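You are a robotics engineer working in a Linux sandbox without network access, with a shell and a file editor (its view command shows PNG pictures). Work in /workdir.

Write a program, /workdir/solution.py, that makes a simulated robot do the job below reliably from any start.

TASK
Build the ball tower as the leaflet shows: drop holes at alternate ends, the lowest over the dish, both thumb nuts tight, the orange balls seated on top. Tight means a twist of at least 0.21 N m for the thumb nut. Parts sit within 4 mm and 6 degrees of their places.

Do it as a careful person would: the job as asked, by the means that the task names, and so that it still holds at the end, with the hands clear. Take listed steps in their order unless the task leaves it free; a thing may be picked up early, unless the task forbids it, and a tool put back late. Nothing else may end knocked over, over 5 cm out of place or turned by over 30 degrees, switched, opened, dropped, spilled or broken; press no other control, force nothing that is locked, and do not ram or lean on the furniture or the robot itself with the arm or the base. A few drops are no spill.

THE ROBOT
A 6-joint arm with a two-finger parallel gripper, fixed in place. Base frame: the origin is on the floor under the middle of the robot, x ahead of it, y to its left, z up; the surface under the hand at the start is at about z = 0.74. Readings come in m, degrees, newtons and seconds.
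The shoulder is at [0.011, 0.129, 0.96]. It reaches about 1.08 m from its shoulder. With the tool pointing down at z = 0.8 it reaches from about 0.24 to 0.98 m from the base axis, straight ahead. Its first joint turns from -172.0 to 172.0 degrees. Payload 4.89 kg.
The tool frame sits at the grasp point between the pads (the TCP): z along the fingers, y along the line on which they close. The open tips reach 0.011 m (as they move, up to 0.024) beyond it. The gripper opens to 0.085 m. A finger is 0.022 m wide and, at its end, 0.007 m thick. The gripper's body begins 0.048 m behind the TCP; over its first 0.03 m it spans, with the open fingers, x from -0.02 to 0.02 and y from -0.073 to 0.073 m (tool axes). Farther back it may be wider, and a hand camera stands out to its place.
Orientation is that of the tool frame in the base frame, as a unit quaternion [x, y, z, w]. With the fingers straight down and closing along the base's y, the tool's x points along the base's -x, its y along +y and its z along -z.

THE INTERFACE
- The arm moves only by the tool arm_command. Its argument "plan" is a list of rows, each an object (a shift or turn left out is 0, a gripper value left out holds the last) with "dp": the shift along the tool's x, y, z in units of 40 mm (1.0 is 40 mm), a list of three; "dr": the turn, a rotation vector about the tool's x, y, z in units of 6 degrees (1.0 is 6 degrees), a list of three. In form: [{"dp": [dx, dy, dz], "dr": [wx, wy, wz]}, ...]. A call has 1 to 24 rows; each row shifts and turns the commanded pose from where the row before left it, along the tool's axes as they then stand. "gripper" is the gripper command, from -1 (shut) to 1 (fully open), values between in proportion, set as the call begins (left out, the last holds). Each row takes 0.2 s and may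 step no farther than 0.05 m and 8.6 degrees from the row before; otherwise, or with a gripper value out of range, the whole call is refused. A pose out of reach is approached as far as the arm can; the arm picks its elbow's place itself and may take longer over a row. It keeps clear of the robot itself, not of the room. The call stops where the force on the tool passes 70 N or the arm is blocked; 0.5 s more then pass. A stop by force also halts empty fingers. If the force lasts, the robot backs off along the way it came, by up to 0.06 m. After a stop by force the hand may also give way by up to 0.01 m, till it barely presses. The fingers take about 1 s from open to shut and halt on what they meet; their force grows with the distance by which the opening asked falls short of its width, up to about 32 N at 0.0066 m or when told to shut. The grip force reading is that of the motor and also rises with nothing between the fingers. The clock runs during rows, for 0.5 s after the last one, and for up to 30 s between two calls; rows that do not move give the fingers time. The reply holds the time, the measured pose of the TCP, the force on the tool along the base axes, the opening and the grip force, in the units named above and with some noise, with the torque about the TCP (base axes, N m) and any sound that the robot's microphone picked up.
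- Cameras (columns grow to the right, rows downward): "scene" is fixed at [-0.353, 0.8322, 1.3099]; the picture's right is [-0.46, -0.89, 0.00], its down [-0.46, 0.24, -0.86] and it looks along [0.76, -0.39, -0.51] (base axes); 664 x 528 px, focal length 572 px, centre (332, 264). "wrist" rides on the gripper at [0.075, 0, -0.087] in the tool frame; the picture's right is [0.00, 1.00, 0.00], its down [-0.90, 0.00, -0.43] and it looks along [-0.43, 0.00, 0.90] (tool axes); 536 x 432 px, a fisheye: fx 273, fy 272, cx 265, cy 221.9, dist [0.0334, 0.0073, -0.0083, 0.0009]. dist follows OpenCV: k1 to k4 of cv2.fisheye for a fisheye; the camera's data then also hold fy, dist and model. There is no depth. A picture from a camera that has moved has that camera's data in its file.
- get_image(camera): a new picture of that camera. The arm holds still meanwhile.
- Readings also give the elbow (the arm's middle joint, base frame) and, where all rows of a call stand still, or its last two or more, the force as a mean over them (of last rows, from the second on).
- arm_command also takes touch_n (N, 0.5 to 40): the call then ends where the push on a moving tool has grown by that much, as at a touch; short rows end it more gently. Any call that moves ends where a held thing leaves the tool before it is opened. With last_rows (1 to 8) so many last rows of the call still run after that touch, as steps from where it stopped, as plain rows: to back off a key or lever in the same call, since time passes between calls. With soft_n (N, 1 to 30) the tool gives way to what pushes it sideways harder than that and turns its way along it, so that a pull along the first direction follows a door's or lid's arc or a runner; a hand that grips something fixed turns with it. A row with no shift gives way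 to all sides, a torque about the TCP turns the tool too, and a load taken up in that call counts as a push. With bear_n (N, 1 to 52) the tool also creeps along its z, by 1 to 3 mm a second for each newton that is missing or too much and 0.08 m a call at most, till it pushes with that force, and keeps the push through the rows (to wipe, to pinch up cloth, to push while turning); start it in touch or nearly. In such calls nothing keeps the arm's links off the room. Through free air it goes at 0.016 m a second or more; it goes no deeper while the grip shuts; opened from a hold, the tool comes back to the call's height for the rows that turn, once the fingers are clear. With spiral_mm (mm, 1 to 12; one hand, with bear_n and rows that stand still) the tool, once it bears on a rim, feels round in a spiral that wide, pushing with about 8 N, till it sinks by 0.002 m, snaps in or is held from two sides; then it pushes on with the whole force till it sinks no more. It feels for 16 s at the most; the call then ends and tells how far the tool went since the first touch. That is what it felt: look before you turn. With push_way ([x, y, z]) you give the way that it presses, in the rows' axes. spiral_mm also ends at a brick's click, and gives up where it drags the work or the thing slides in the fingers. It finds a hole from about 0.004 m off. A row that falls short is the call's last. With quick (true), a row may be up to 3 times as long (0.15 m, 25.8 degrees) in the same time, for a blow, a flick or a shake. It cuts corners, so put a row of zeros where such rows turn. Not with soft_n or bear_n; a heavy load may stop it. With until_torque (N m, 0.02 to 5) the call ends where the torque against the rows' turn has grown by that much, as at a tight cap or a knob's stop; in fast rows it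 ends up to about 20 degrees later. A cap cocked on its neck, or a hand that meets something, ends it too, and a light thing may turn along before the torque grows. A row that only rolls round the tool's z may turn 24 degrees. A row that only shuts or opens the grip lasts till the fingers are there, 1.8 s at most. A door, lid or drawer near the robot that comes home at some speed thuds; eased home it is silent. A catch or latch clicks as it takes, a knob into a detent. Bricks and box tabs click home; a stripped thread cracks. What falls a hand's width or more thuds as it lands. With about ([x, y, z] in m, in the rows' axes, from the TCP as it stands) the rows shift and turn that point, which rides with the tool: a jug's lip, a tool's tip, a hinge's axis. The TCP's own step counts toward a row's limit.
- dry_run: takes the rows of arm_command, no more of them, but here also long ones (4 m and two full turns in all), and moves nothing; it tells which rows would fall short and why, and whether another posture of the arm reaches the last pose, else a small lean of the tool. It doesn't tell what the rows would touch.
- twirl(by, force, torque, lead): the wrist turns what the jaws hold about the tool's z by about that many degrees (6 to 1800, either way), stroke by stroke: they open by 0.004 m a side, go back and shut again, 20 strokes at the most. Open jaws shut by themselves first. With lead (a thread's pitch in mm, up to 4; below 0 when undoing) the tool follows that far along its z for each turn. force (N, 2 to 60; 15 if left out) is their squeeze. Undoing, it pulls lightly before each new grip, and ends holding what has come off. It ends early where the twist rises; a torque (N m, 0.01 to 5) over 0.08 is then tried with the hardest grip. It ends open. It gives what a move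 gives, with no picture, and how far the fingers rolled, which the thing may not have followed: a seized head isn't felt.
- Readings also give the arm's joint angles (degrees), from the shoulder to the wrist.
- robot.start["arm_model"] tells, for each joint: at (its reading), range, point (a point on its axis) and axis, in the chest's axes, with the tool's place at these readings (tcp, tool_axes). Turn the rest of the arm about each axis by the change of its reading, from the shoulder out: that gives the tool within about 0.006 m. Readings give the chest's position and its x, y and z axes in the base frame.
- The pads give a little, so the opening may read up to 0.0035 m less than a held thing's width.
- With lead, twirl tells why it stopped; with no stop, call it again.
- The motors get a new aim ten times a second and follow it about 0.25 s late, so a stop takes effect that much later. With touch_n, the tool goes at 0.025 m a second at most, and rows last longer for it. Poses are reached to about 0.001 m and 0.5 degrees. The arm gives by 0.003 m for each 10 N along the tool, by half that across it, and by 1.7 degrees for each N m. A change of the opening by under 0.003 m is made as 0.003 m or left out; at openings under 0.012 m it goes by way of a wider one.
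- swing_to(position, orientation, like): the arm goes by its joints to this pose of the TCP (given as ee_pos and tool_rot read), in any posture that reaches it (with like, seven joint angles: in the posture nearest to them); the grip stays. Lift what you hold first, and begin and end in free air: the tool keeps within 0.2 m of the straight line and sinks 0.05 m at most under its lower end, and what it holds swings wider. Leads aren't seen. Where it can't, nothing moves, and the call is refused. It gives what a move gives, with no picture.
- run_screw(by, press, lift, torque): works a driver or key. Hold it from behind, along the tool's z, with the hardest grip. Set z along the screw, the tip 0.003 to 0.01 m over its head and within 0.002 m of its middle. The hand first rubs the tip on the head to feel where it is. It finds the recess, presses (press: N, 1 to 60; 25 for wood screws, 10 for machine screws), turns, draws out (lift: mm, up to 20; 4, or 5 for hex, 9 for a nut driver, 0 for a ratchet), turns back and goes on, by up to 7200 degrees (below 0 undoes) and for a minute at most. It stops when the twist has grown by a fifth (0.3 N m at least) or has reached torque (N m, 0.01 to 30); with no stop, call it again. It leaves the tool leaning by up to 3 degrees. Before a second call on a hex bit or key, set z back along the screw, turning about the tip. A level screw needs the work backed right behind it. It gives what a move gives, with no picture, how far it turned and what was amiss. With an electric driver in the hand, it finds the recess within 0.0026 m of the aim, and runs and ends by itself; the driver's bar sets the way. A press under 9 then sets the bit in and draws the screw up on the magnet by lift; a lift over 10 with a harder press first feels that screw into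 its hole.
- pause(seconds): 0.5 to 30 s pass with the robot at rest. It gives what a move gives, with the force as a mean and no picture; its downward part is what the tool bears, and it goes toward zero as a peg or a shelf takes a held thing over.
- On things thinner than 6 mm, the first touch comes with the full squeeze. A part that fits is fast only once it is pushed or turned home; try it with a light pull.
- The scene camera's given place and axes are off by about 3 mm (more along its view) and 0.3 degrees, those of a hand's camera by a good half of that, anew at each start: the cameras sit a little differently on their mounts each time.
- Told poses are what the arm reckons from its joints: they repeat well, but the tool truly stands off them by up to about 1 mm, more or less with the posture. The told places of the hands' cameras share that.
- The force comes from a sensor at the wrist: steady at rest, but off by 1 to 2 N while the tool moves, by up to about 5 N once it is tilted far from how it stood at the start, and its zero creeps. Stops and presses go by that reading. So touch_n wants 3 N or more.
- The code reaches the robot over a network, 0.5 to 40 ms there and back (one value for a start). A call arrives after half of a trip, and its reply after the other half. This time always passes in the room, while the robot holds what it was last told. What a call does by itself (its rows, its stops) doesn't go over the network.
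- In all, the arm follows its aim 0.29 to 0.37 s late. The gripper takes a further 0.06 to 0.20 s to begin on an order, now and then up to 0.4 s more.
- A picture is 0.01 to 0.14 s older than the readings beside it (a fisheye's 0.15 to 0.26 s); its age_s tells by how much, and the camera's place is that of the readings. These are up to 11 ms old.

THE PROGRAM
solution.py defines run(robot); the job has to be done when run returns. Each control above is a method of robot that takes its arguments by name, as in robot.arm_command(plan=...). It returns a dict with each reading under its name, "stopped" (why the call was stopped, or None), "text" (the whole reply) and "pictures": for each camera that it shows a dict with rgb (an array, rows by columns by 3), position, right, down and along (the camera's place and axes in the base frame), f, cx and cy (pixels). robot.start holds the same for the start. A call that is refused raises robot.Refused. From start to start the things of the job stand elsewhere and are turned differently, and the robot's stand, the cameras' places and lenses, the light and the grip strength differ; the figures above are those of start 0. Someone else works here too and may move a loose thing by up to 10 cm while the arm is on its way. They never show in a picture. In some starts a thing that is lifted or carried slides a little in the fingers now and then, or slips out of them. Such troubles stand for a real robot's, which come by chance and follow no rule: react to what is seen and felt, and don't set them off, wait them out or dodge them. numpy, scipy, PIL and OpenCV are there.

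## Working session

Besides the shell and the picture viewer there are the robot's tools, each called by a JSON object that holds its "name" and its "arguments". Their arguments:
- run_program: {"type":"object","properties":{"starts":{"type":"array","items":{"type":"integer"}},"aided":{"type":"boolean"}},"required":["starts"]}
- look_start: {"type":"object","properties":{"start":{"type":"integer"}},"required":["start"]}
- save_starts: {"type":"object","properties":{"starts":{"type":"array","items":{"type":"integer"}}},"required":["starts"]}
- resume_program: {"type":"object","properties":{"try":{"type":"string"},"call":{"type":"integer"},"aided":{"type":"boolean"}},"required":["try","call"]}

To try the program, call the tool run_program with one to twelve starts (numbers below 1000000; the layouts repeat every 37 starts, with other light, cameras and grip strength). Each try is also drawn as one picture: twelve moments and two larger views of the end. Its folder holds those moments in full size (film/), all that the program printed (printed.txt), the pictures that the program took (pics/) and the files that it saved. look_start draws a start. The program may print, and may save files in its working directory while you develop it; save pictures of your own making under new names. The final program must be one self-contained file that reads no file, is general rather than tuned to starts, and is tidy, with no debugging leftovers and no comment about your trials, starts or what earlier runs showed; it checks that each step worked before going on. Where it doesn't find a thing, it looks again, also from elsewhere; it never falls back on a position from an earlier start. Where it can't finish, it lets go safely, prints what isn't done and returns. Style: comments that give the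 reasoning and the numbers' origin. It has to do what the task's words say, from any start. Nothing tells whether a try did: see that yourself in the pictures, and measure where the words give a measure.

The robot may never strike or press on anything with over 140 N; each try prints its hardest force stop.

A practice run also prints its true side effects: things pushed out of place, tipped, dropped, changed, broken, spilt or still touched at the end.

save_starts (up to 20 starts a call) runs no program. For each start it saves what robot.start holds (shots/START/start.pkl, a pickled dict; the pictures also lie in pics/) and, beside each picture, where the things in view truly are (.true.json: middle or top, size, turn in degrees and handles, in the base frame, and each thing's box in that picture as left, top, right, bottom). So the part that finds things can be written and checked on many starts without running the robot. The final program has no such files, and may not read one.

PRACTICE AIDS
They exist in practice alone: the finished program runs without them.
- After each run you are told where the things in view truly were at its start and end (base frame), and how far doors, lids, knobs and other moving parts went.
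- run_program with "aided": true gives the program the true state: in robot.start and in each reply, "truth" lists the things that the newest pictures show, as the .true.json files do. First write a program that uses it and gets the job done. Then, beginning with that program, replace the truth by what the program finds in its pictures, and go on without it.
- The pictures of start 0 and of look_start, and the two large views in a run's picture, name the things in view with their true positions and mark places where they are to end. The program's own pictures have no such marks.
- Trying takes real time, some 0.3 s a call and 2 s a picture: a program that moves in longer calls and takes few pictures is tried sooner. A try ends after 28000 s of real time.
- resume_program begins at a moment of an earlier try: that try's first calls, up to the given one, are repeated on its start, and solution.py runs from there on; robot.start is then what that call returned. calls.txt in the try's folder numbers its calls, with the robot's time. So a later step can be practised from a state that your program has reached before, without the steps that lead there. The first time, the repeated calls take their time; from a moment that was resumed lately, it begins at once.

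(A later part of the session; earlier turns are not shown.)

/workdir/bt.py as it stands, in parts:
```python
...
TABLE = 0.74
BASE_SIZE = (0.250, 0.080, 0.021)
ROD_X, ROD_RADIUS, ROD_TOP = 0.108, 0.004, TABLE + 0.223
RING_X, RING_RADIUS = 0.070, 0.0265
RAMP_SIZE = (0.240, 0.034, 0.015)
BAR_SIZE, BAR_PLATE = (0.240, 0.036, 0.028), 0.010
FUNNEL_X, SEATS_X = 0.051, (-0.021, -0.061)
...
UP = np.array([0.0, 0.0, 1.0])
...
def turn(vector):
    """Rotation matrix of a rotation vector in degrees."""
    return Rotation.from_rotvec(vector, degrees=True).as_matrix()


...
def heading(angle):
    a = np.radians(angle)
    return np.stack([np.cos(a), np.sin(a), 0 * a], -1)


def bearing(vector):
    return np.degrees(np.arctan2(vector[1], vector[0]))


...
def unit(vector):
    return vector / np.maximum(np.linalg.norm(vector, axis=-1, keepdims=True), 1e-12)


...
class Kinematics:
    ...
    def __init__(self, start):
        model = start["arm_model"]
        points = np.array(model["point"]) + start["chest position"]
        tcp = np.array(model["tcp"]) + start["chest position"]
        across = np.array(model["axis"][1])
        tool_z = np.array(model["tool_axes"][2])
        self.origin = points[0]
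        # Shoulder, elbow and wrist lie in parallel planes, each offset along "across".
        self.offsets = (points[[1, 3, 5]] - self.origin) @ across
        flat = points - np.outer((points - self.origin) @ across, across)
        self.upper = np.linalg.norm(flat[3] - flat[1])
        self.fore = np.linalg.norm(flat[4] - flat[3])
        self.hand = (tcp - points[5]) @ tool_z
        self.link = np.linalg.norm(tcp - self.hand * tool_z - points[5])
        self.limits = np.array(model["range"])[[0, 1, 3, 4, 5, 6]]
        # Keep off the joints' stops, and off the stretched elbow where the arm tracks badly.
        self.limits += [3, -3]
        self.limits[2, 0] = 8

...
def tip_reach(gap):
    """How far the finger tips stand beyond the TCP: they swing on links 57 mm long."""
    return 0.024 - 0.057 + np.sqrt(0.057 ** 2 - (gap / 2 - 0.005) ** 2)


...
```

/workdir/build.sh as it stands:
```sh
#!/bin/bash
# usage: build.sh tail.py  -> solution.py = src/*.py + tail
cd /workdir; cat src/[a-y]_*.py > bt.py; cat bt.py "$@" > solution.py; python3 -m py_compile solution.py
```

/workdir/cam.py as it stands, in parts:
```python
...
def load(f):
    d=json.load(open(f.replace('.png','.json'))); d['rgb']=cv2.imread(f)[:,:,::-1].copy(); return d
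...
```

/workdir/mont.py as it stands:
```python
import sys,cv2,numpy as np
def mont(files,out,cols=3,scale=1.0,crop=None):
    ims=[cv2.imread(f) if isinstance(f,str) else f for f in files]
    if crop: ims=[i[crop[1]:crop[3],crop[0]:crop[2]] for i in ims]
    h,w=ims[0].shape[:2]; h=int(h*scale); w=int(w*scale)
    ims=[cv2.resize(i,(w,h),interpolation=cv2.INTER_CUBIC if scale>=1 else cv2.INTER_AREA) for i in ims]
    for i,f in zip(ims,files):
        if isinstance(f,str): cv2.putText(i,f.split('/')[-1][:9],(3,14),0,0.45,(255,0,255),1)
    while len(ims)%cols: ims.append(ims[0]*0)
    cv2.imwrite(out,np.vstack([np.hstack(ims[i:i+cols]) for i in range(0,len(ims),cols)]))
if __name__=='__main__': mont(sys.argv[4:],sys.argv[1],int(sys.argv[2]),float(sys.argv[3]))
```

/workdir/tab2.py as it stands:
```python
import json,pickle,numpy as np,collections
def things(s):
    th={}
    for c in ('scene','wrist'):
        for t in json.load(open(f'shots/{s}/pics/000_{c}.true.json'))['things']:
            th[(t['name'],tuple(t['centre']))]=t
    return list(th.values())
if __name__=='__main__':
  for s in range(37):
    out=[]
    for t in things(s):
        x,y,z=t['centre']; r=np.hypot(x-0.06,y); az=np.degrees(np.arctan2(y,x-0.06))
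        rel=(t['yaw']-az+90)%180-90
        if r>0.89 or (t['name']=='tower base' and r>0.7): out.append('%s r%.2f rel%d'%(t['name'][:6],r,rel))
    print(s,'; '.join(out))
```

```bash
cd /workdir
cat > src/c_vision.py <<'E'


# --------------------------------------------------------------------------------------
# Pictures, outlines of the parts, and fitting the one to the other
# --------------------------------------------------------------------------------------

class View:
    """A wrist picture. mount is the shared correction of the camera's told place and axes."""

    def __init__(self, picture, tcp, frame, gap, mount):
        self.data, self.mount = picture, mount
        self.tcp, self.frame = tcp, frame
        self.told_axes = np.column_stack([picture["right"], picture["down"], picture["along"]])
        self.image = cv2.GaussianBlur(picture["rgb"].astype(np.float32), (0, 0), 0.6)
        self.update()
        self.free = self.unhidden(gap)

    def update(self):
        self.eye = self.data["position"] + self.told_axes @ self.mount[:3]
        self.axes = self.told_axes @ turn(self.mount[3:6])

    def project(self, points):
        """Pixels of points, by OpenCV's fisheye model."""
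        d = self.data
        local = (points - self.eye) @ self.axes
        radius = np.hypot(local[..., 0], local[..., 1])
        angle = np.minimum(np.arctan2(radius, local[..., 2]), 1.4)
        scale = angle * np.polyval([*d["dist"][::-1], 1], angle ** 2) / np.maximum(radius, 1e-9)
        return local[..., :2] * scale[..., None] * [d["f"], d["fy"]] + [d["cx"], d["cy"]]

    def unhidden(self, gap):
        """Mask of the pixels that show the room, not the hand or the lens's dark corners."""
        mask = np.zeros(self.image.shape[:2], np.uint8)
        cv2.circle(mask, (int(self.data["cx"]), int(self.data["cy"])), int(1.08 * self.data["f"]), 1, -1)
        mask[:3], mask[-3:], mask[:, :3], mask[:, -3:] = 0, 0, 0, 0
        tip, half = tip_reach(gap), gap / 2
        # Boxes round a finger, the links behind it, and the palm: x reach, y from and to, z from and to.
        boxes = [(0.0115, half, half + 0.009, tip - 0.04, tip), (0.009, half, half + 0.017, tip - 0.04, tip - 0.012),
                 (0.02, half - 0.002, half + 0.046, tip - 0.06, tip - 0.038),
                 (0.02, half / 2 - 0.004, 0.073, -0.07, tip - 0.056), (0.021, 0, 0.04, -0.07, -0.05)]
        for (x, y0, y1, z0, z1), sign in itertools.product(boxes, (1, -1)):
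            corners = np.array(list(itertools.product((-x, x), (sign * y0, sign * y1), (z0, z1))))
            pixels = self.project(self.tcp + corners @ self.frame.T)
            cv2.fillConvexPoly(mask, cv2.convexHull(np.int32(pixels + 0.5)), 0)
        return cv2.erode(mask, np.ones((3, 3), np.uint8))

    def shows(self, pixels):
        pixels = np.clip(pixels + 0.5, 0, np.array(self.free.shape[::-1]) - 1).astype(int)
        return self.free[pixels[..., 1], pixels[..., 0]] > 0

    def colours(self, pixels):
        flat = np.float32(pixels).reshape(-1, pixels.shape[-2], 2)
        return cv2.remap(self.image, flat, None, cv2.INTER_LINEAR).reshape(*pixels.shape[:-1], 3)


# An outline is a table with a row for each sample: the point, the direction along the
# edge, and its style. A hole is darker on the left of that direction, seen from outside.
EDGE, HOLE, PRINT = 0, 1, 2


def segment(a, b, count, style=EDGE):
    a, b = np.array(a, float), np.array(b, float)
    points = a + ((np.arange(count) + 0.5) / count)[:, None] * (b - a)
    return np.column_stack([points, np.tile(unit(b - a), (count, 1)), np.full(count, style)])


def arc(centre, radius, count, style=EDGE, middle=0.0, span=360.0):
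    angles = middle + span * ((np.arange(count) + 0.5) / count - 0.5)
    return np.column_stack([centre + radius * heading(angles), heading(angles + 90), np.full(count, style)])


def slab_outline(eye, size, thickness):
    """Top edges of a slab, and the bottom edges of those sides that the eye sees."""
    corners = np.array([(1, -1, 0), (1, 1, 0), (-1, 1, 0), (-1, -1, 0)]) * size / 2 + size[2] * UP
    rows = []
    for a, b in zip(corners, np.roll(corners, -1, 0)):
        top = segment(a, b, int(np.linalg.norm(b - a) / 0.007) + 3)
        sight = eye - top[:, :3]
        # The angle that the side fills. Under 0.009 (2.5 px) its two edges blur into one.
        width = thickness * (sight @ np.cross(top[0, 3:6], UP)) / np.sum(sight ** 2, 1)
        bottom = top[width > 0.009]
        bottom[:, 2] -= thickness
        rows += [top[(width < 0.001) | (width > 0.009)], bottom]
    return np.vstack(rows)


def tube_outline(eye, radius, height, bore, count=24, style=HOLE):
    """A tube that stands on the origin: its two sides, its rims, and the bore's mouth."""
    toward, off = bearing(eye), np.hypot(*eye[:2])
    near = np.degrees(np.arccos(min(1, radius / max(off, 1e-6))))
    rows = []
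    for z, facing in ((height, eye[2] - height), (0, -eye[2])):
        rise = facing / np.linalg.norm(eye - z * UP)
        if rise > 0.2:
            mouth = arc(z * UP, bore, count * 2 // 3, style)
            mouth[:, 3:6] *= 1 if z else -1
            rows += [arc(z * UP, radius, count), mouth]
        elif near > 30:
            rows.append(arc(z * UP, radius, count // 3, EDGE, toward, 1.5 * near))
    sides = int(height * off / np.linalg.norm(eye) / 0.003)
    if near > 30 and sides:
        rows += [segment(foot, foot + height * UP, sides) for foot in radius * heading(toward + np.array([near, -near]))]
    return np.vstack(rows)


def ball_outline(eye, radius=0.0095):
    sight = eye - radius * UP
    axis = unit(sight)
    side = unit(np.cross(axis, [0.3, 1, 0]))
    frame = np.column_stack([side, np.cross(axis, side), axis])
    sine = radius / np.linalg.norm(sight)
    rows = arc(radius * sine * UP, radius * np.sqrt(1 - sine ** 2), 24)
    return np.column_stack([rows[:, :3] @ frame.T + radius * UP, rows[:, 3:6] @ frame.T, rows[:, 6]])


def ramp_outline(eye):
    top = RAMP_SIZE[2]
    rows = [slab_outline(eye, np.array(RAMP_SIZE), top)]
    rows += [arc([x, 0, top], 0.0045, 12, HOLE) for x in (-ROD_X, ROD_X)]
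    # The channel: square at its shallow end, round about the drop hole.
    rows += [segment([-0.081, 0.0105, top], [-0.081, -0.0105, top], 6), arc([RING_X, 0, top], 0.0105, 12, HOLE, 0, 170)]
    rows += [segment([-0.06, y, top], [RING_X, y, top], 14) for y in (-0.0105, 0.0105)]
    return np.vstack(rows)


def bar_outline(eye):
    top = BAR_SIZE[2]
    holes = [(-ROD_X, 0.0045), (ROD_X, 0.0045), (FUNNEL_X, 0.014), (SEATS_X[0], 0.006), (SEATS_X[1], 0.006)]
    return np.vstack([slab_outline(eye, np.array(BAR_SIZE), BAR_PLATE)]
                     + [arc([x, 0, top], radius, int(8 + 1200 * radius), HOLE) for x, radius in holes])


def base_outline(eye):
    top = BASE_SIZE[2]
    return np.vstack([slab_outline(eye, np.array(BASE_SIZE), top), arc([RING_X, 0, top], RING_RADIUS, 40, PRINT)])


OUTLINES = {
    "base": base_outline,
    "ramp": ramp_outline,
    "bar": bar_outline,
    "spacer": lambda eye: tube_outline(eye, 0.009, 0.024, 0.0047),
    "nut": lambda eye: tube_outline(eye, 0.015, 0.010, 0.0045),
    "dish": lambda eye: tube_outline(eye, 0.024, 0.016, 0.021, 36, EDGE),
    "funnel": lambda eye: np.vstack([arc(0.024 * UP, 0.024, 36), arc(0.024 * UP, 0.021, 24)]),
    "ball": ball_outline,
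}


class Part:
    """A thing of the kit. Its origin is the middle of its underside; long parts lie along their x."""

    def __init__(self, kind, origin, frame=np.eye(3), name=None):
        self.kind, self.name = kind, name or kind
        self.origin, self.frame = np.array(origin, float), frame
        self.match = 0.0

    def at(self, *local):
        return self.origin + np.array(local).squeeze() @ self.frame.T

    def moved(self, change, pivot=None):
        """A copy, shifted by change[:3] and turned by change[3:] (base axes) about a point."""
        pivot = self.origin if pivot is None else pivot
        spin = turn(change[3:])
        return Part(self.kind, pivot + change[:3] + spin @ (self.origin - pivot), spin @ self.frame, self.name)

    @property
    def yaw(self):
        return bearing(self.frame[:, 0])


def find_edges(part, view, reach):
    """Looks for the part's outline within reach pixels of where it should be.

    Gives, for the samples in view: their places on the part, the edge's normal in the
    picture, the pixel where the edge was found, its distance in pixels, and its clarity (0 to 1).
    """
    rows = OUTLINES[part.kind]((view.eye - part.origin) @ part.frame)
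    pixels = view.project(part.at(rows[:, :3]))
    along = unit(view.project(part.at(rows[:, :3] + 1e-4 * rows[:, 3:6])) - pixels)
    normal = along[:, ::-1] * [-1, 1]
    seen = view.shows(pixels + 2 * normal) & view.shows(pixels - 2 * normal)
    rows, pixels, normal = rows[seen], pixels[seen], normal[seen]
    if not len(rows):
        return np.zeros((0, 3)), normal, pixels, np.zeros(0), np.zeros(0)
    steps = np.arange(-np.ceil(2 * reach) - 5, np.ceil(2 * reach) + 6) / 2
    probes = pixels[:, None] + steps[None, :, None] * normal[:, None]
    profile = view.colours(probes)
    slope = profile[:, 5:-3] - profile[:, 3:-5]
    dip = (profile[:, 8:] + profile[:, :-8]).mean(2) / 2 - profile[:, 4:-4].mean(2)
    style = rows[:, 6:]
    strength = np.where(style == EDGE, np.sqrt(np.mean(slope ** 2, 2)), np.where(style == HOLE, slope.mean(2), dip))
    strength = np.maximum(strength, 0) * view.shows(probes[:, 4:-4])
    steps = steps[4:-4]
    peak = (strength[:, 1:-1] >= strength[:, :-2]) & (strength[:, 1:-1] >= strength[:, 2:])
    best = 1 + np.argmax(peak * np.sqrt(strength[:, 1:-1]) * np.exp(-(steps[1:-1] / reach) ** 2), 1)
    index = np.arange(len(rows))
    before, top, after = (strength[index, best + k] for k in (-1, 0, 1))
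    offset = steps[best] + np.clip(0.25 * (before - after) / np.minimum(before - 2 * top + after, -1e-6), -0.25, 0.25)
    # Grain alone gives slopes of about 2 grey levels a pixel, a plain edge 8 and more.
    clarity = np.clip((top - 2) / 6, 0, 1) * peak[index, best - 1]
    return rows[:, :3], normal, pixels + offset[:, None] * normal, offset, clarity


def misses(part, view, edges):
    places, normal, found = edges[:3]
    return np.sum((view.project(part.at(places).reshape(-1, 3)) - found) * normal, 1)


def edge_weights(edges, reach):
    offset, clarity = edges[3:]
    return np.sqrt(clarity / (1 + (offset / (0.35 * reach)) ** 2))


def match(part, views):
    """The share of the outline that has a clear edge within about a pixel."""
    edges = [find_edges(part, view, 1.5) for view in views]
    hits = np.concatenate([e[4] * np.exp(-(e[3] / 0.9) ** 2) for e in edges])
    return hits.sum() / (len(hits) + 4)


# Ways in which a part may differ from a guess: one row for each, scaled by how much is likely.
ON_TABLE = np.diag([0.02, 0.02, 0, 0, 0, 10.0])[[0, 1, 5]]


def fit(part, views, freedom=ON_TABLE, reaches=(6, 4, 2.5, 1.5, 1.5), pivot=None):
    """Moves a copy of the part till its outline lies on the edges in the pictures."""
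    amount = np.zeros(len(freedom))
    for reach in reaches:
        trials = [part.moved((amount + 1e-3 * nudge) @ freedom, pivot) for nudge in np.eye(len(freedom) + 1, len(freedom), -1)]
        rows = []
        for view in views:
            edges = find_edges(trials[0], view, reach)
            rows.append(np.column_stack([misses(trial, view, edges) for trial in trials]) * edge_weights(edges, reach)[:, None])
        rows = np.vstack(rows)
        slopes = (rows[:, 1:] - rows[:, :1]) / 1e-3
        amount -= np.linalg.solve(slopes.T @ slopes + np.eye(len(amount)), slopes.T @ rows[:, 0] + amount)
    result = part.moved(amount @ freedom, pivot)
    result.match = match(result, views)
    return result


def calibrate(sightings, mount, reaches=(4, 2.5, 1.5, 1.5, 1.5)):
    """Fits the camera's mount together with the parts; sightings pairs each part with its views."""
    parts = [part for part, _ in sightings]
    views = {view for _, seen_in in sightings for view in seen_in}
    spread = np.array([0.002] * 3 + [0.2] * 3)  # how far the told mount is said to be off
    for reach in reaches:
        edges = [[find_edges(part, view, reach) for view in seen_in] for part, (_, seen_in) in zip(parts, sightings)]
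        weights = [np.concatenate([edge_weights(e, reach) for e in row]) for row in edges]

        def residuals(i, part):
            return weights[i] * np.concatenate([misses(part, view, e) for view, e in zip(sightings[i][1], edges[i])])

        def with_mount(change):
            mount[:] += change * spread
            for view in views:
                view.update()
            return [residuals(i, part) for i, part in enumerate(parts)]

        now = with_mount(np.zeros(6))
        nudged = [with_mount(1e-2 * step) for step in np.diff(np.eye(7, 6, -1), axis=0)]
        # Samples along one edge err alike, so they count for less against what was told.
        normal, right = 9 * np.eye(6 + 3 * len(parts)), np.zeros(6 + 3 * len(parts))
        with_mount(-1e-2 * np.eye(6)[5])
        right[:6] = 9 * mount / spread
        for i, part in enumerate(parts):
            slopes = np.column_stack([row[i] - now[i] for row in nudged]
                                     + [residuals(i, part.moved(1e-2 * way)) - now[i] for way in ON_TABLE]) / 1e-2
            index = np.r_[:6, 6 + 3 * i:9 + 3 * i]
            normal[np.ix_(index, index)] += slopes.T @ slopes
            right[index] += slopes.T @ now[i]
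        change = -np.linalg.solve(normal, right)
        parts = [part.moved(change[6 + 3 * i:9 + 3 * i] @ ON_TABLE) for i, part in enumerate(parts)]
        with_mount(change[:6])
    return parts
E
./build.sh; cat > off.py <<'E'
import pickle,glob
from bt import *
from tab2 import things
from mont import mont
np.set_printoptions(precision=2,suppress=True,linewidth=200)
KIND={'tow':'base','cat':'dish','met':'spacer','red':'ramp','yel':'ramp','gre':'ramp','blu':'ramp','top':'bar','ora':'ball'}
def truth_parts(s):
    out=[]
    for t in things(s%37):
        k=KIND[t['name'][:3]]; c=np.array(t['centre'])
        if t['tilt']>45: continue
        z=TABLE if t['foot_top_z'][0]<0.743 else t['foot_top_z'][0]
        out.append(Part(k,[c[0],c[1],z],turn([0,0,t['yaw']]),t['name'].split()[0] if k=='ramp' else k))
    return out
def loadviews(s,run='008'):
    log,t=pickle.load(open(f'runs/{run}_start{s}/log.pkl','rb')); mount=np.zeros(6); V=[]
    for tag,pic,p,F,gap in log:
        v=View(pic,p,F,gap,mount); v.tag=tag; V.append(v)
    return V,mount,t
def draw(view,parts,k=3,box=None,mask=False):
    im=view.data['rgb'][:,:,::-1].copy()
    if mask: im[view.free==0]=im[view.free==0]//2+np.array([90,0,60],np.uint8)
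    im=cv2.resize(im,None,fx=k,fy=k,interpolation=cv2.INTER_CUBIC)
    for p in parts:
        rows=OUTLINES[p.kind]((view.eye-p.origin)@p.frame)
        for u in view.project(p.at(rows[:,:3])): cv2.circle(im,tuple(np.int32((u+.5)*k*8-4)),8,(255,255,0),-1,cv2.LINE_AA,3)
    if box is not None:
        c=(view.project(np.array(box[0]))+.5)*k; im=cv2.getRectSubPix(im,(box[1],box[2]),(float(c[0]),float(c[1])))
    return im
def near_views(part,V,maxang=40):
    out=[]
    for v in V:
        d=v.eye-part.origin
        if np.degrees(np.arctan2(np.hypot(*d[:2]),d[2]))<maxang and v.shows(v.project(part.origin)): out.append(v)
    return out
E
python3 - <<'E'
from off import *
import time
for s in (0,5,8,9,12,13,16,30):
    V,mount,t=loadviews(s); P=truth_parts(s)
    res=[]
    for tags in ('s','sb','sbhc','hc'):
        mount[:]=0; [v.update() for v in V]
        W=[v for v in V if v.tag in tags]; t0=time.time()
        S=[(p,near_views(p,W)) for p in P if p.kind not in('ball','dish')]; S=[(fit(p,w),w) for p,w in S if w]
        Q=calibrate(S,mount)
        e=np.array([q.origin-min(P,key=lambda p:np.linalg.norm(p.origin-q.origin)).origin for q in Q])[:,:2]*1000
        print(s,tags.ljust(4),mount*[1e3,1e3,1e3,1,1,1],'err mean',e.mean(0),'sd',e.std(0),'match %.2f'%np.mean([match(q,w) for q,(p,w) in zip(Q,S)]),'%.1fs'%(time.time()-t0))
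    if s==0:
        b=[v for v in V if v.tag=='b']; mont([draw(b[0],Q+[fit(P[0],b)],2,mask=True),draw(b[1],Q+[fit(P[0],b)],2)],'v/a.png',2,0.9)
E
```

```text
0 s    [-0.88  0.97  3.44 -0.13  0.12 -0.16] err mean [ 0.08 -1.15] sd [0.36 0.45] match 0.75 0.6s
0 sb   [-0.91 -0.54  3.18 -0.15  0.12 -0.17] err mean [-0.97 -1.98] sd [0.39 0.38] match 0.74 0.9s
0 sbhc [-1.14 -0.36  3.17 -0.13  0.15 -0.15] err mean [-0.95 -1.96] sd [0.39 0.42] match 0.73 1.1s
0 hc   [-0.84 -0.43  1.07 -0.13  0.01  0.02] err mean [-0.21 -1.92] sd [0.4  1.03] match 0.64 0.1s
5 s    [ 1.01  1.96 -0.73 -0.09  0.01 -0.01] err mean [ 0.95 -0.21] sd [0.49 0.43] match 0.84 0.6s
5 sb   [ 0.58  0.75 -0.77 -0.11  0.01  0.01] err mean [ 0.22 -1.05] sd [0.41 0.41] match 0.83 0.8s
5 sbhc [ 0.26  0.59 -0.84 -0.13  0.04  0.03] err mean [ 0.21 -1.08] sd [0.42 0.39] match 0.82 0.9s
5 hc   [ 0.05  0.75 -1.14 -0.06  0.05  0.02] err mean [-0.07 -0.9 ] sd [0.38 0.37] match 0.72 0.1s
8 s    [ 0.27  0.52  0.27  0.1   0.12 -0.12] err mean [ 0.68 -0.34] sd [0.47 0.53] match 0.83 0.6s
8 sb   [ 1.12 -0.1   0.14  0.11  0.11 -0.16] err mean [-0.28 -0.26] sd [0.45 0.38] match 0.83 0.7s
8 sbhc [ 0.8  -0.49  0.04  0.06  0.15 -0.15] err mean [-0.3  -0.25] sd [0.49 0.38] match 0.81 0.8s
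8 hc   [ 0.9  -0.76 -0.94  0.01  0.06  0.02] err mean [-0.75 -0.2 ] sd [0.31 0.38] match 0.72 0.1s
9 s    [ 3.01  0.49 -2.75 -0.   -0.09 -0.08] err mean [1.5  1.77] sd [0.33 0.44] match 0.86 0.8s
9 sb   [ 2.88 -0.74 -3.02 -0.05 -0.06 -0.08] err mean [0.75 1.26] sd [0.3  0.34] match 0.86 1.2s
9 sbhc [ 2.45 -0.97 -3.13 -0.08 -0.01 -0.06] err mean [0.75 1.19] sd [0.3  0.37] match 0.84 1.3s
9 hc   [-0.06  0.09 -0.64 -0.02  0.03  0.01] err mean [-1.01 -0.66] sd [0.9  1.55] match 0.64 0.1s
12 s    [ 0.43 -0.48 -3.32  0.12  0.21  0.13] err mean [ 1.5  -0.16] sd [0.46 0.56] match 0.85 0.7s
12 sb   [ 0.44 -0.75 -3.44  0.1   0.18  0.12] err mean [ 1.55 -0.4 ] sd [0.38 0.5 ] match 0.85 1.0s
12 sbhc [ 0.19 -0.91 -3.5   0.08  0.21  0.14] err mean [ 1.46 -0.36] sd [0.45 0.5 ] match 0.83 1.1s
12 hc   [ 0.43 -0.85 -3.05  0.11  0.1   0.04] err mean [0.78 0.02] sd [0.2 0.3] match 0.68 0.2s
13 s    [ 0.92  2.21  3.61 -0.26  0.04 -0.16] err mean [1.24 1.23] sd [0.27 0.52] match 0.84 0.8s
13 sb   [ 0.39  1.02  3.19 -0.29  0.01 -0.13] err mean [0.18 1.48] sd [0.39 0.68] match 0.74 1.0s
13 sbhc [ 0.29  0.37  3.05 -0.33  0.01 -0.13] err mean [-0.04  1.59] sd [0.42 0.82] match 0.69 1.1s
13 hc   [-0.09  0.06  0.16 -0.03 -0.01 -0.  ] err mean [2.05 0.25] sd [1.54 0.19] match 0.27 0.1s
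16 s    [ 1.63  0.29 -4.82  0.01  0.06 -0.09] err mean [0.84 0.58] sd [0.5  0.49] match 0.82 0.6s
16 sb   [ 1.85 -1.22 -5.01 -0.    0.09 -0.12] err mean [-0.67  0.01] sd [0.39 0.31] match 0.82 0.9s
16 sbhc [ 1.39 -1.49 -5.07 -0.04  0.14 -0.11] err mean [-0.67 -0.02] sd [0.38 0.33] match 0.81 1.0s
16 hc   [ 1.14 -0.98 -1.98  0.06  0.07  0.02] err mean [-0.44 -0.68] sd [0. 0.] match 0.49 0.1s
30 s    [-0.24  1.45 -4.19  0.07 -0.08 -0.24] err mean [ 0.4  -0.57] sd [0.35 0.58] match 0.84 0.7s
30 sb   [-0.81  0.91 -4.31  0.06 -0.05 -0.22] err mean [-0.08 -0.3 ] sd [0.3  0.49] match 0.84 0.9s
30 sbhc [-1.36  0.99 -4.23  0.07 -0.   -0.19] err mean [-0.2  -0.35] sd [0.3 0.5] match 0.82 1.1s
30 hc   [-1.36  0.87 -3.15  0.03 -0.02  0.01] err mean [-0.61 -0.41] sd [0.41 0.81] match 0.74 0.1s
```

View /workdir/v/a.png

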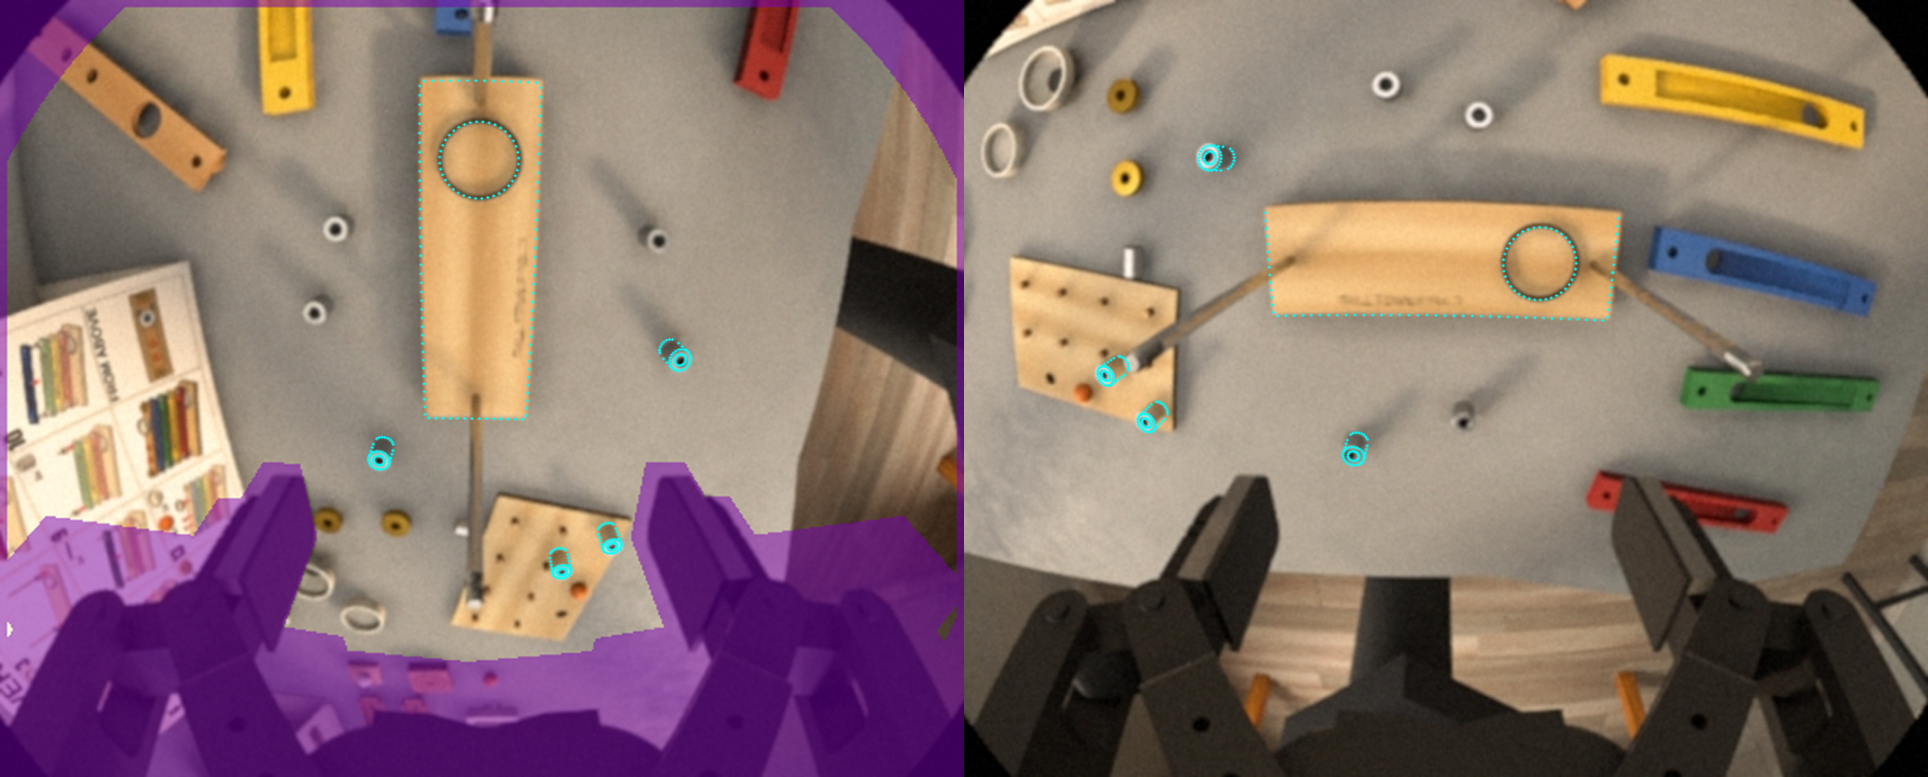

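```bash
cd /workdir; ls; cat build.sh; wc -l src/*.py t/*.py *.py
```

```text
__pycache__
bt.py
build.sh
cam.py
mont.py
off.py
pics
plot.py
runs
shots
solution.py
src
start0
t
tab.py
tab2.py
v
x0.py
#!/bin/bash
# usage: build.sh tail.py  -> solution.py = src/*.py + tail
cd /workdir; cat src/[a-y]_*.py > bt.py; cat bt.py "$@" > solution.py; python3 -m py_compile solution.py
   62 src/a_head.py
  201 src/b_arm.py
  276 src/c_vision.py
   20 t/exp.py
   37 t/survey.py
  539 bt.py
   23 cam.py
   11 mont.py
   35 off.py
   12 plot.py
  539 solution.py
   15 tab.py
   15 tab2.py
   38 x0.py
 1823 total
```

```bash
cd /workdir; cat src/a_head.py src/b_arm.py
```

```text
"""Builds the ball tower of the leaflet with one arm and its wrist camera."""
import itertools

import cv2
import numpy as np
from scipy import ndimage
from scipy.optimize import least_squares
from scipy.spatial.transform import Rotation

# Lengths are in metres and angles in degrees, in the robot's base frame.
# The kit's sizes were measured in rectified close-ups from the wrist camera.
TABLE = 0.74
BASE_SIZE = (0.250, 0.080, 0.021)
ROD_X, ROD_RADIUS, ROD_TOP = 0.108, 0.004, TABLE + 0.223
RING_X, RING_RADIUS = 0.070, 0.0265
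RAMP_SIZE = (0.240, 0.034, 0.015)
BAR_SIZE, BAR_PLATE = (0.240, 0.036, 0.028), 0.010
FUNNEL_X, SEATS_X = 0.051, (-0.021, -0.061)
BOARD_TOP = TABLE + 0.008

UP = np.array([0.0, 0.0, 1.0])


class Failed(Exception):
    """A step could not be done; the text says why."""


def turn(vector):
    """Rotation matrix of a rotation vector in degrees."""
    return Rotation.from_rotvec(vector, degrees=True).as_matrix()


def turn_between(a, b):
    """Rotation vector, in degrees and in a's axes, that takes frame a to frame b."""
    return Rotation.from_matrix(a.T @ b).as_rotvec(degrees=True)


def heading(angle):
    a = np.radians(angle)
    return np.stack([np.cos(a), np.sin(a), 0 * a], -1)


def bearing(vector):
    return np.degrees(np.arctan2(vector[1], vector[0]))


def wrap(angle):
    return (angle + 180) % 360 - 180


def unit(vector):
    return vector / np.maximum(np.linalg.norm(vector, axis=-1, keepdims=True), 1e-12)


def hand_frame(azimuth, lean=0.0, side=0.0):
    """Tool axes with the fingers down and the camera's side toward azimuth.

    A positive lean tips the hand's body toward the camera's side, about the closing
    line; side tips it about the line across the pads.
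    """
    x = heading(azimuth)
    return np.column_stack([x, np.cross(-UP, x), -UP]) @ turn([0, -lean, 0]) @ turn([side, 0, 0])


# --------------------------------------------------------------------------------------
# The arm: kinematics, its bulk, and ways through free air
# --------------------------------------------------------------------------------------

class Kinematics:
    """Closed-form model of the six joints, in the posture that the arm starts in."""

    def __init__(self, start):
        model = start["arm_model"]
        points = np.array(model["point"]) + start["chest position"]
        tcp = np.array(model["tcp"]) + start["chest position"]
        across = np.array(model["axis"][1])
        tool_z = np.array(model["tool_axes"][2])
        self.origin = points[0]
        # Shoulder, elbow and wrist lie in parallel planes, each offset along "across".
        self.offsets = (points[[1, 3, 5]] - self.origin) @ across
        flat = points - np.outer((points - self.origin) @ across, across)
        self.upper = np.linalg.norm(flat[3] - flat[1])
        self.fore = np.linalg.norm(flat[4] - flat[3])
        self.hand = (tcp - points[5]) @ tool_z
        self.link = np.linalg.norm(tcp - self.hand * tool_z - points[5])
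        self.limits = np.array(model["range"])[[0, 1, 3, 4, 5, 6]]
        # Keep off the joints' stops, and off the stretched elbow where the arm tracks badly.
        self.limits += [3, -3]
        self.limits[2, 0] = 8

    def polar(self, point):
        """Distance and bearing of a point from the first joint's axis."""
        offset = np.asarray(point)[:2] - self.origin[:2]
        return np.hypot(*offset), bearing(offset)

    def at(self, radius, azimuth, height):
        return np.append(self.origin[:2], height) + radius * heading(azimuth)

    def joints(self, points, frames):
        """Joint angles for tool poses (n x 3, n x 3 x 3); rows of NaN where out of reach."""
        points, frames = np.reshape(points, (-1, 3)), np.reshape(frames, (-1, 3, 3))
        x, z = frames[:, :, 0], frames[:, :, 2]
        wrist = points - self.hand * z - self.origin
        with np.errstate(invalid="ignore"):
            yaw = np.arctan2(wrist[:, 1], wrist[:, 0]) - np.arcsin(self.offsets[2] / np.hypot(*wrist.T[:2]))
            radial, across = heading(np.degrees(yaw)), heading(np.degrees(yaw) + 90)
            link = unit(np.cross(z, across))
            end = wrist - self.link * link
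            out, up = np.sum(end * radial, 1), end[:, 2]
            elbow = np.arccos((out ** 2 + up ** 2 - self.upper ** 2 - self.fore ** 2) / (2 * self.upper * self.fore))
            shoulder = np.arctan2(out, up) - np.arctan2(self.fore * np.sin(elbow), self.upper + self.fore * np.cos(elbow))
            pitch = shoulder + elbow + np.arctan2(link[:, 2], np.sum(link * radial, 1))
            roll = np.arctan2(np.sum(np.cross(-link, x) * z, 1), -np.sum(link * x, 1))
            q = np.degrees(np.column_stack([yaw, shoulder, elbow, pitch, np.arccos(np.sum(z * across, 1)), roll]))
            q[~np.all((q >= self.limits[:, 0]) & (q <= self.limits[:, 1]), 1)] = np.nan
        return q

    def chain(self, q):
        """Shoulder, elbow and forearm's end (in the first joint's plane), across, link, TCP, frame."""
        q = np.reshape(q, (-1, 6))
        radial, across = heading(q[:, 0]), heading(q[:, 0] + 90)
        a = np.radians(q)[:, :, None]

        def along(angle):
            return np.sin(angle) * radial + np.cos(angle) * UP

        elbow = self.origin + self.upper * along(a[:, 1])
        end = elbow + self.fore * along(a[:, 1] + a[:, 2])
        link = along(a[:, 1] + a[:, 2] - a[:, 3] + np.pi / 2)
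        z = np.cos(a[:, 4]) * across + np.sin(a[:, 4]) * np.cross(across, link)
        x = -np.cos(a[:, 5]) * link - np.sin(a[:, 5]) * np.cross(z, link)
        tcp = end + self.offsets[2] * across + self.link * link + self.hand * z
        return elbow, end, across, link, tcp, np.stack([x, np.cross(z, x), z], -1)

    def pose(self, q):
        return self.chain(q)[-2:]

    def links(self, q):
        """Centres (n x m x 3) and radii of balls that cover the arm down to the flange."""
        elbow, end, across, link, _, _ = self.chain(q)
        shoulder_off, elbow_off, wrist_off = self.offsets
        balls = [(self.origin + t * (elbow - self.origin) + shoulder_off * across, 0.062) for t in np.linspace(0.5, 1, 6)]
        balls += [(elbow + off * across, 0.066) for off in np.linspace(elbow_off, shoulder_off + 0.03, 4)]
        balls += [(elbow + t * (end - elbow) + elbow_off * across, 0.062) for t in np.linspace(0.1, 1, 10)]
        balls += [(end + off * across, 0.06) for off in (-0.03, 0.04)]
        balls += [(end + off * across, 0.05) for off in (0.085, wrist_off)]
        balls += [(end + wrist_off * across + t * link, 0.05) for t in (-0.025, 0.05, 0.1, 0.12)]
        return np.stack([centre for centre, _ in balls], 1), np.array([radius for _, radius in balls])


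def tip_reach(gap):
    """How far the finger tips stand beyond the TCP: they swing on links 57 mm long."""
    return 0.024 - 0.057 + np.sqrt(0.057 ** 2 - (gap / 2 - 0.005) ** 2)


def hand_balls(gap):
    """Balls (x, y, z, radius in the tool frame) that cover the hand at this opening."""
    tip, half = tip_reach(gap), gap / 2
    finger = [(x, half + 0.0035, tip - 0.004, 0.004) for x in (-0.008, -0.003, 0.003, 0.008)]
    finger += [(x, half + 0.0055, tip - 0.013, 0.006) for x in (-0.006, 0.006)]
    finger += [(x, half + 0.008, tip - 0.025, 0.008) for x in (-0.005, 0.005)]
    finger += [(x, half + 0.014, tip - 0.043, 0.014) for x in (-0.005, 0.005)]
    finger += [(0, half / 2 + 0.035, -0.045, 0.019), (0, 0.052, -0.072, 0.022), (0, 0.02, -0.07, 0.023)]
    body = [(0, 0, z, 0.042) for z in (-0.11, -0.145, -0.18, -0.215)] + [(0, 0, -0.242, 0.05)]
    camera = [(0.082, 0, -0.1, 0.028), (0.052, 0, -0.115, 0.018)]
    return np.array(finger + [(x, -y, z, r) for x, y, z, r in finger] + body + camera)


class Solid:
    """An obstacle: a box whose outline in its own x-y plane is widened by a radius."""

    def __init__(self, centre, frame, half, radius=0.0):
        self.centre, self.frame = np.asarray(centre, float), frame
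        self.half, self.radius = np.asarray(half, float), radius

    def distance(self, points):
        d = np.abs((points - self.centre) @ self.frame) - self.half
        plan = np.linalg.norm(np.maximum(d[..., :2], 0), axis=-1) + np.minimum(d[..., :2].max(-1), 0) - self.radius
        return np.hypot(np.maximum(plan, 0), np.maximum(d[..., 2], 0)) + np.minimum(np.maximum(plan, d[..., 2]), 0)


def clearance(kin, q, balls, solids):
    """Least distance to the solids, for each row of q, of the hand's balls and of the arm's links."""
    tcp, frames = kin.pose(q)
    hand = tcp[:, None] + np.einsum("nij,mj->nmi", frames, balls[:, :3])
    arm, radii = kin.links(q)
    hand_gap, arm_gap = np.full(len(tcp), 1.0), (arm[..., 2] - radii - TABLE).min(1)
    for solid in solids:
        hand_gap = np.minimum(hand_gap, (solid.distance(hand) - balls[:, 3]).min(1))
        arm_gap = np.minimum(arm_gap, (solid.distance(arm) - radii).min(1))
    return hand_gap, arm_gap


def joint_line(a, b, step=1.0):
    """Joint angles evenly from a to b; the wrist joints sweep less room per degree."""
    count = int(np.max(np.abs(b - a) * [1, 1, 1, 0.5, 0.5, 0.25]) / step) + 2
    return a + np.linspace(0, 1, count)[:, None] * (b - a)


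def straight_line(p0, frame0, p1, frame1, step=0.008, turn_step=3.0):
    """Tool poses evenly along a straight line, both ends included."""
    spin = turn_between(frame0, frame1)
    count = int(max(np.linalg.norm(p1 - p0) / step, np.linalg.norm(spin) / turn_step)) + 2
    t = np.linspace(0, 1, count)[:, None]
    return p0 + t * (p1 - p0), frame0 @ turn(t * spin)


class Arm:
    """Moves the tool and keeps the latest readings."""

    def __init__(self, robot):
        self.robot, self.kin = robot, Kinematics(robot.start)
        self.gap_asked = 0.085
        self.note(robot.start)

    def note(self, reply):
        self.reply = reply
        self.p = np.array(reply["ee_pos"])
        self.frame = Rotation.from_quat(reply["tool_rot"]).as_matrix()
        self.q = np.array(reply["joint angles"])[[0, 1, 3, 4, 5, 6]]
        self.gap, self.stopped = reply["finger_gap"], reply["stopped"]
        self.force = np.array(reply.get("mean force", reply["contact_force"]))
        self.torque = np.array(reply["torque"])
        return reply

    def follow(self, points, frames, still=0, gap=None, **options):
        """One row to each pose in turn, then rows that stand still. False if a call was stopped."""
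        rows, p, frame = [], self.p, self.frame
        for point, goal in zip(points, frames):
            rows.append({"dp": list(frame.T @ (point - p) / 0.04), "dr": list(turn_between(frame, goal) / 6)})
            p, frame = point, goal
        rows += [{"dp": [0, 0, 0]}] * still
        if gap is not None:
            self.gap_asked = gap
            options["gripper"] = float(np.clip(2 * gap / 0.085 - 1, -1, 1))
        for chunk in np.array_split(np.arange(len(rows)), (len(rows) + 23) // 24):
            self.note(self.robot.arm_command(plan=[rows[i] for i in chunk], **options))
            if self.stopped:
                return False
        return True

    def line(self, point, frame=None, step=0.03, **options):
        frame = self.frame if frame is None else frame
        points, frames = straight_line(self.p, self.frame, np.asarray(point, float), frame, step, 6.0)
        return self.follow(points[1:], frames[1:], **options)

    def through(self, path, step=0.042, **options):
        """Along a path of joint angles, easing in and out."""
        points, frames = self.kin.pose(path)
        # The model and the arm's own reckoning differ a little; fade that out along the way.
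        points += np.linspace(1, 0, len(path))[:, None] * (self.p - points[0])
        turns = Rotation.from_matrix(frames[:-1].transpose(0, 2, 1) @ frames[1:]).magnitude()
        cost = np.maximum.reduce([np.linalg.norm(np.diff(points, axis=0), axis=1) / step, np.degrees(turns) / 7.2,
                                  np.abs(np.diff(path, axis=0)).max(1) / 9.0])
        done = np.concatenate([[0], np.cumsum(cost + 1e-9)])
        speeds = np.ones(int(done[-1]) + 2)
        speeds[[0, -1]] = 0.5
        marks = np.cumsum(speeds) / speeds.sum() * done[-1]
        at = [np.column_stack([np.interp(marks, done, column) for column in table.T]) for table in (points, path)]
        return self.follow(at[0], self.kin.pose(at[1])[1], **options)

    def wait(self, rows=3, **options):
        return self.follow([], [], still=rows, **options)
```

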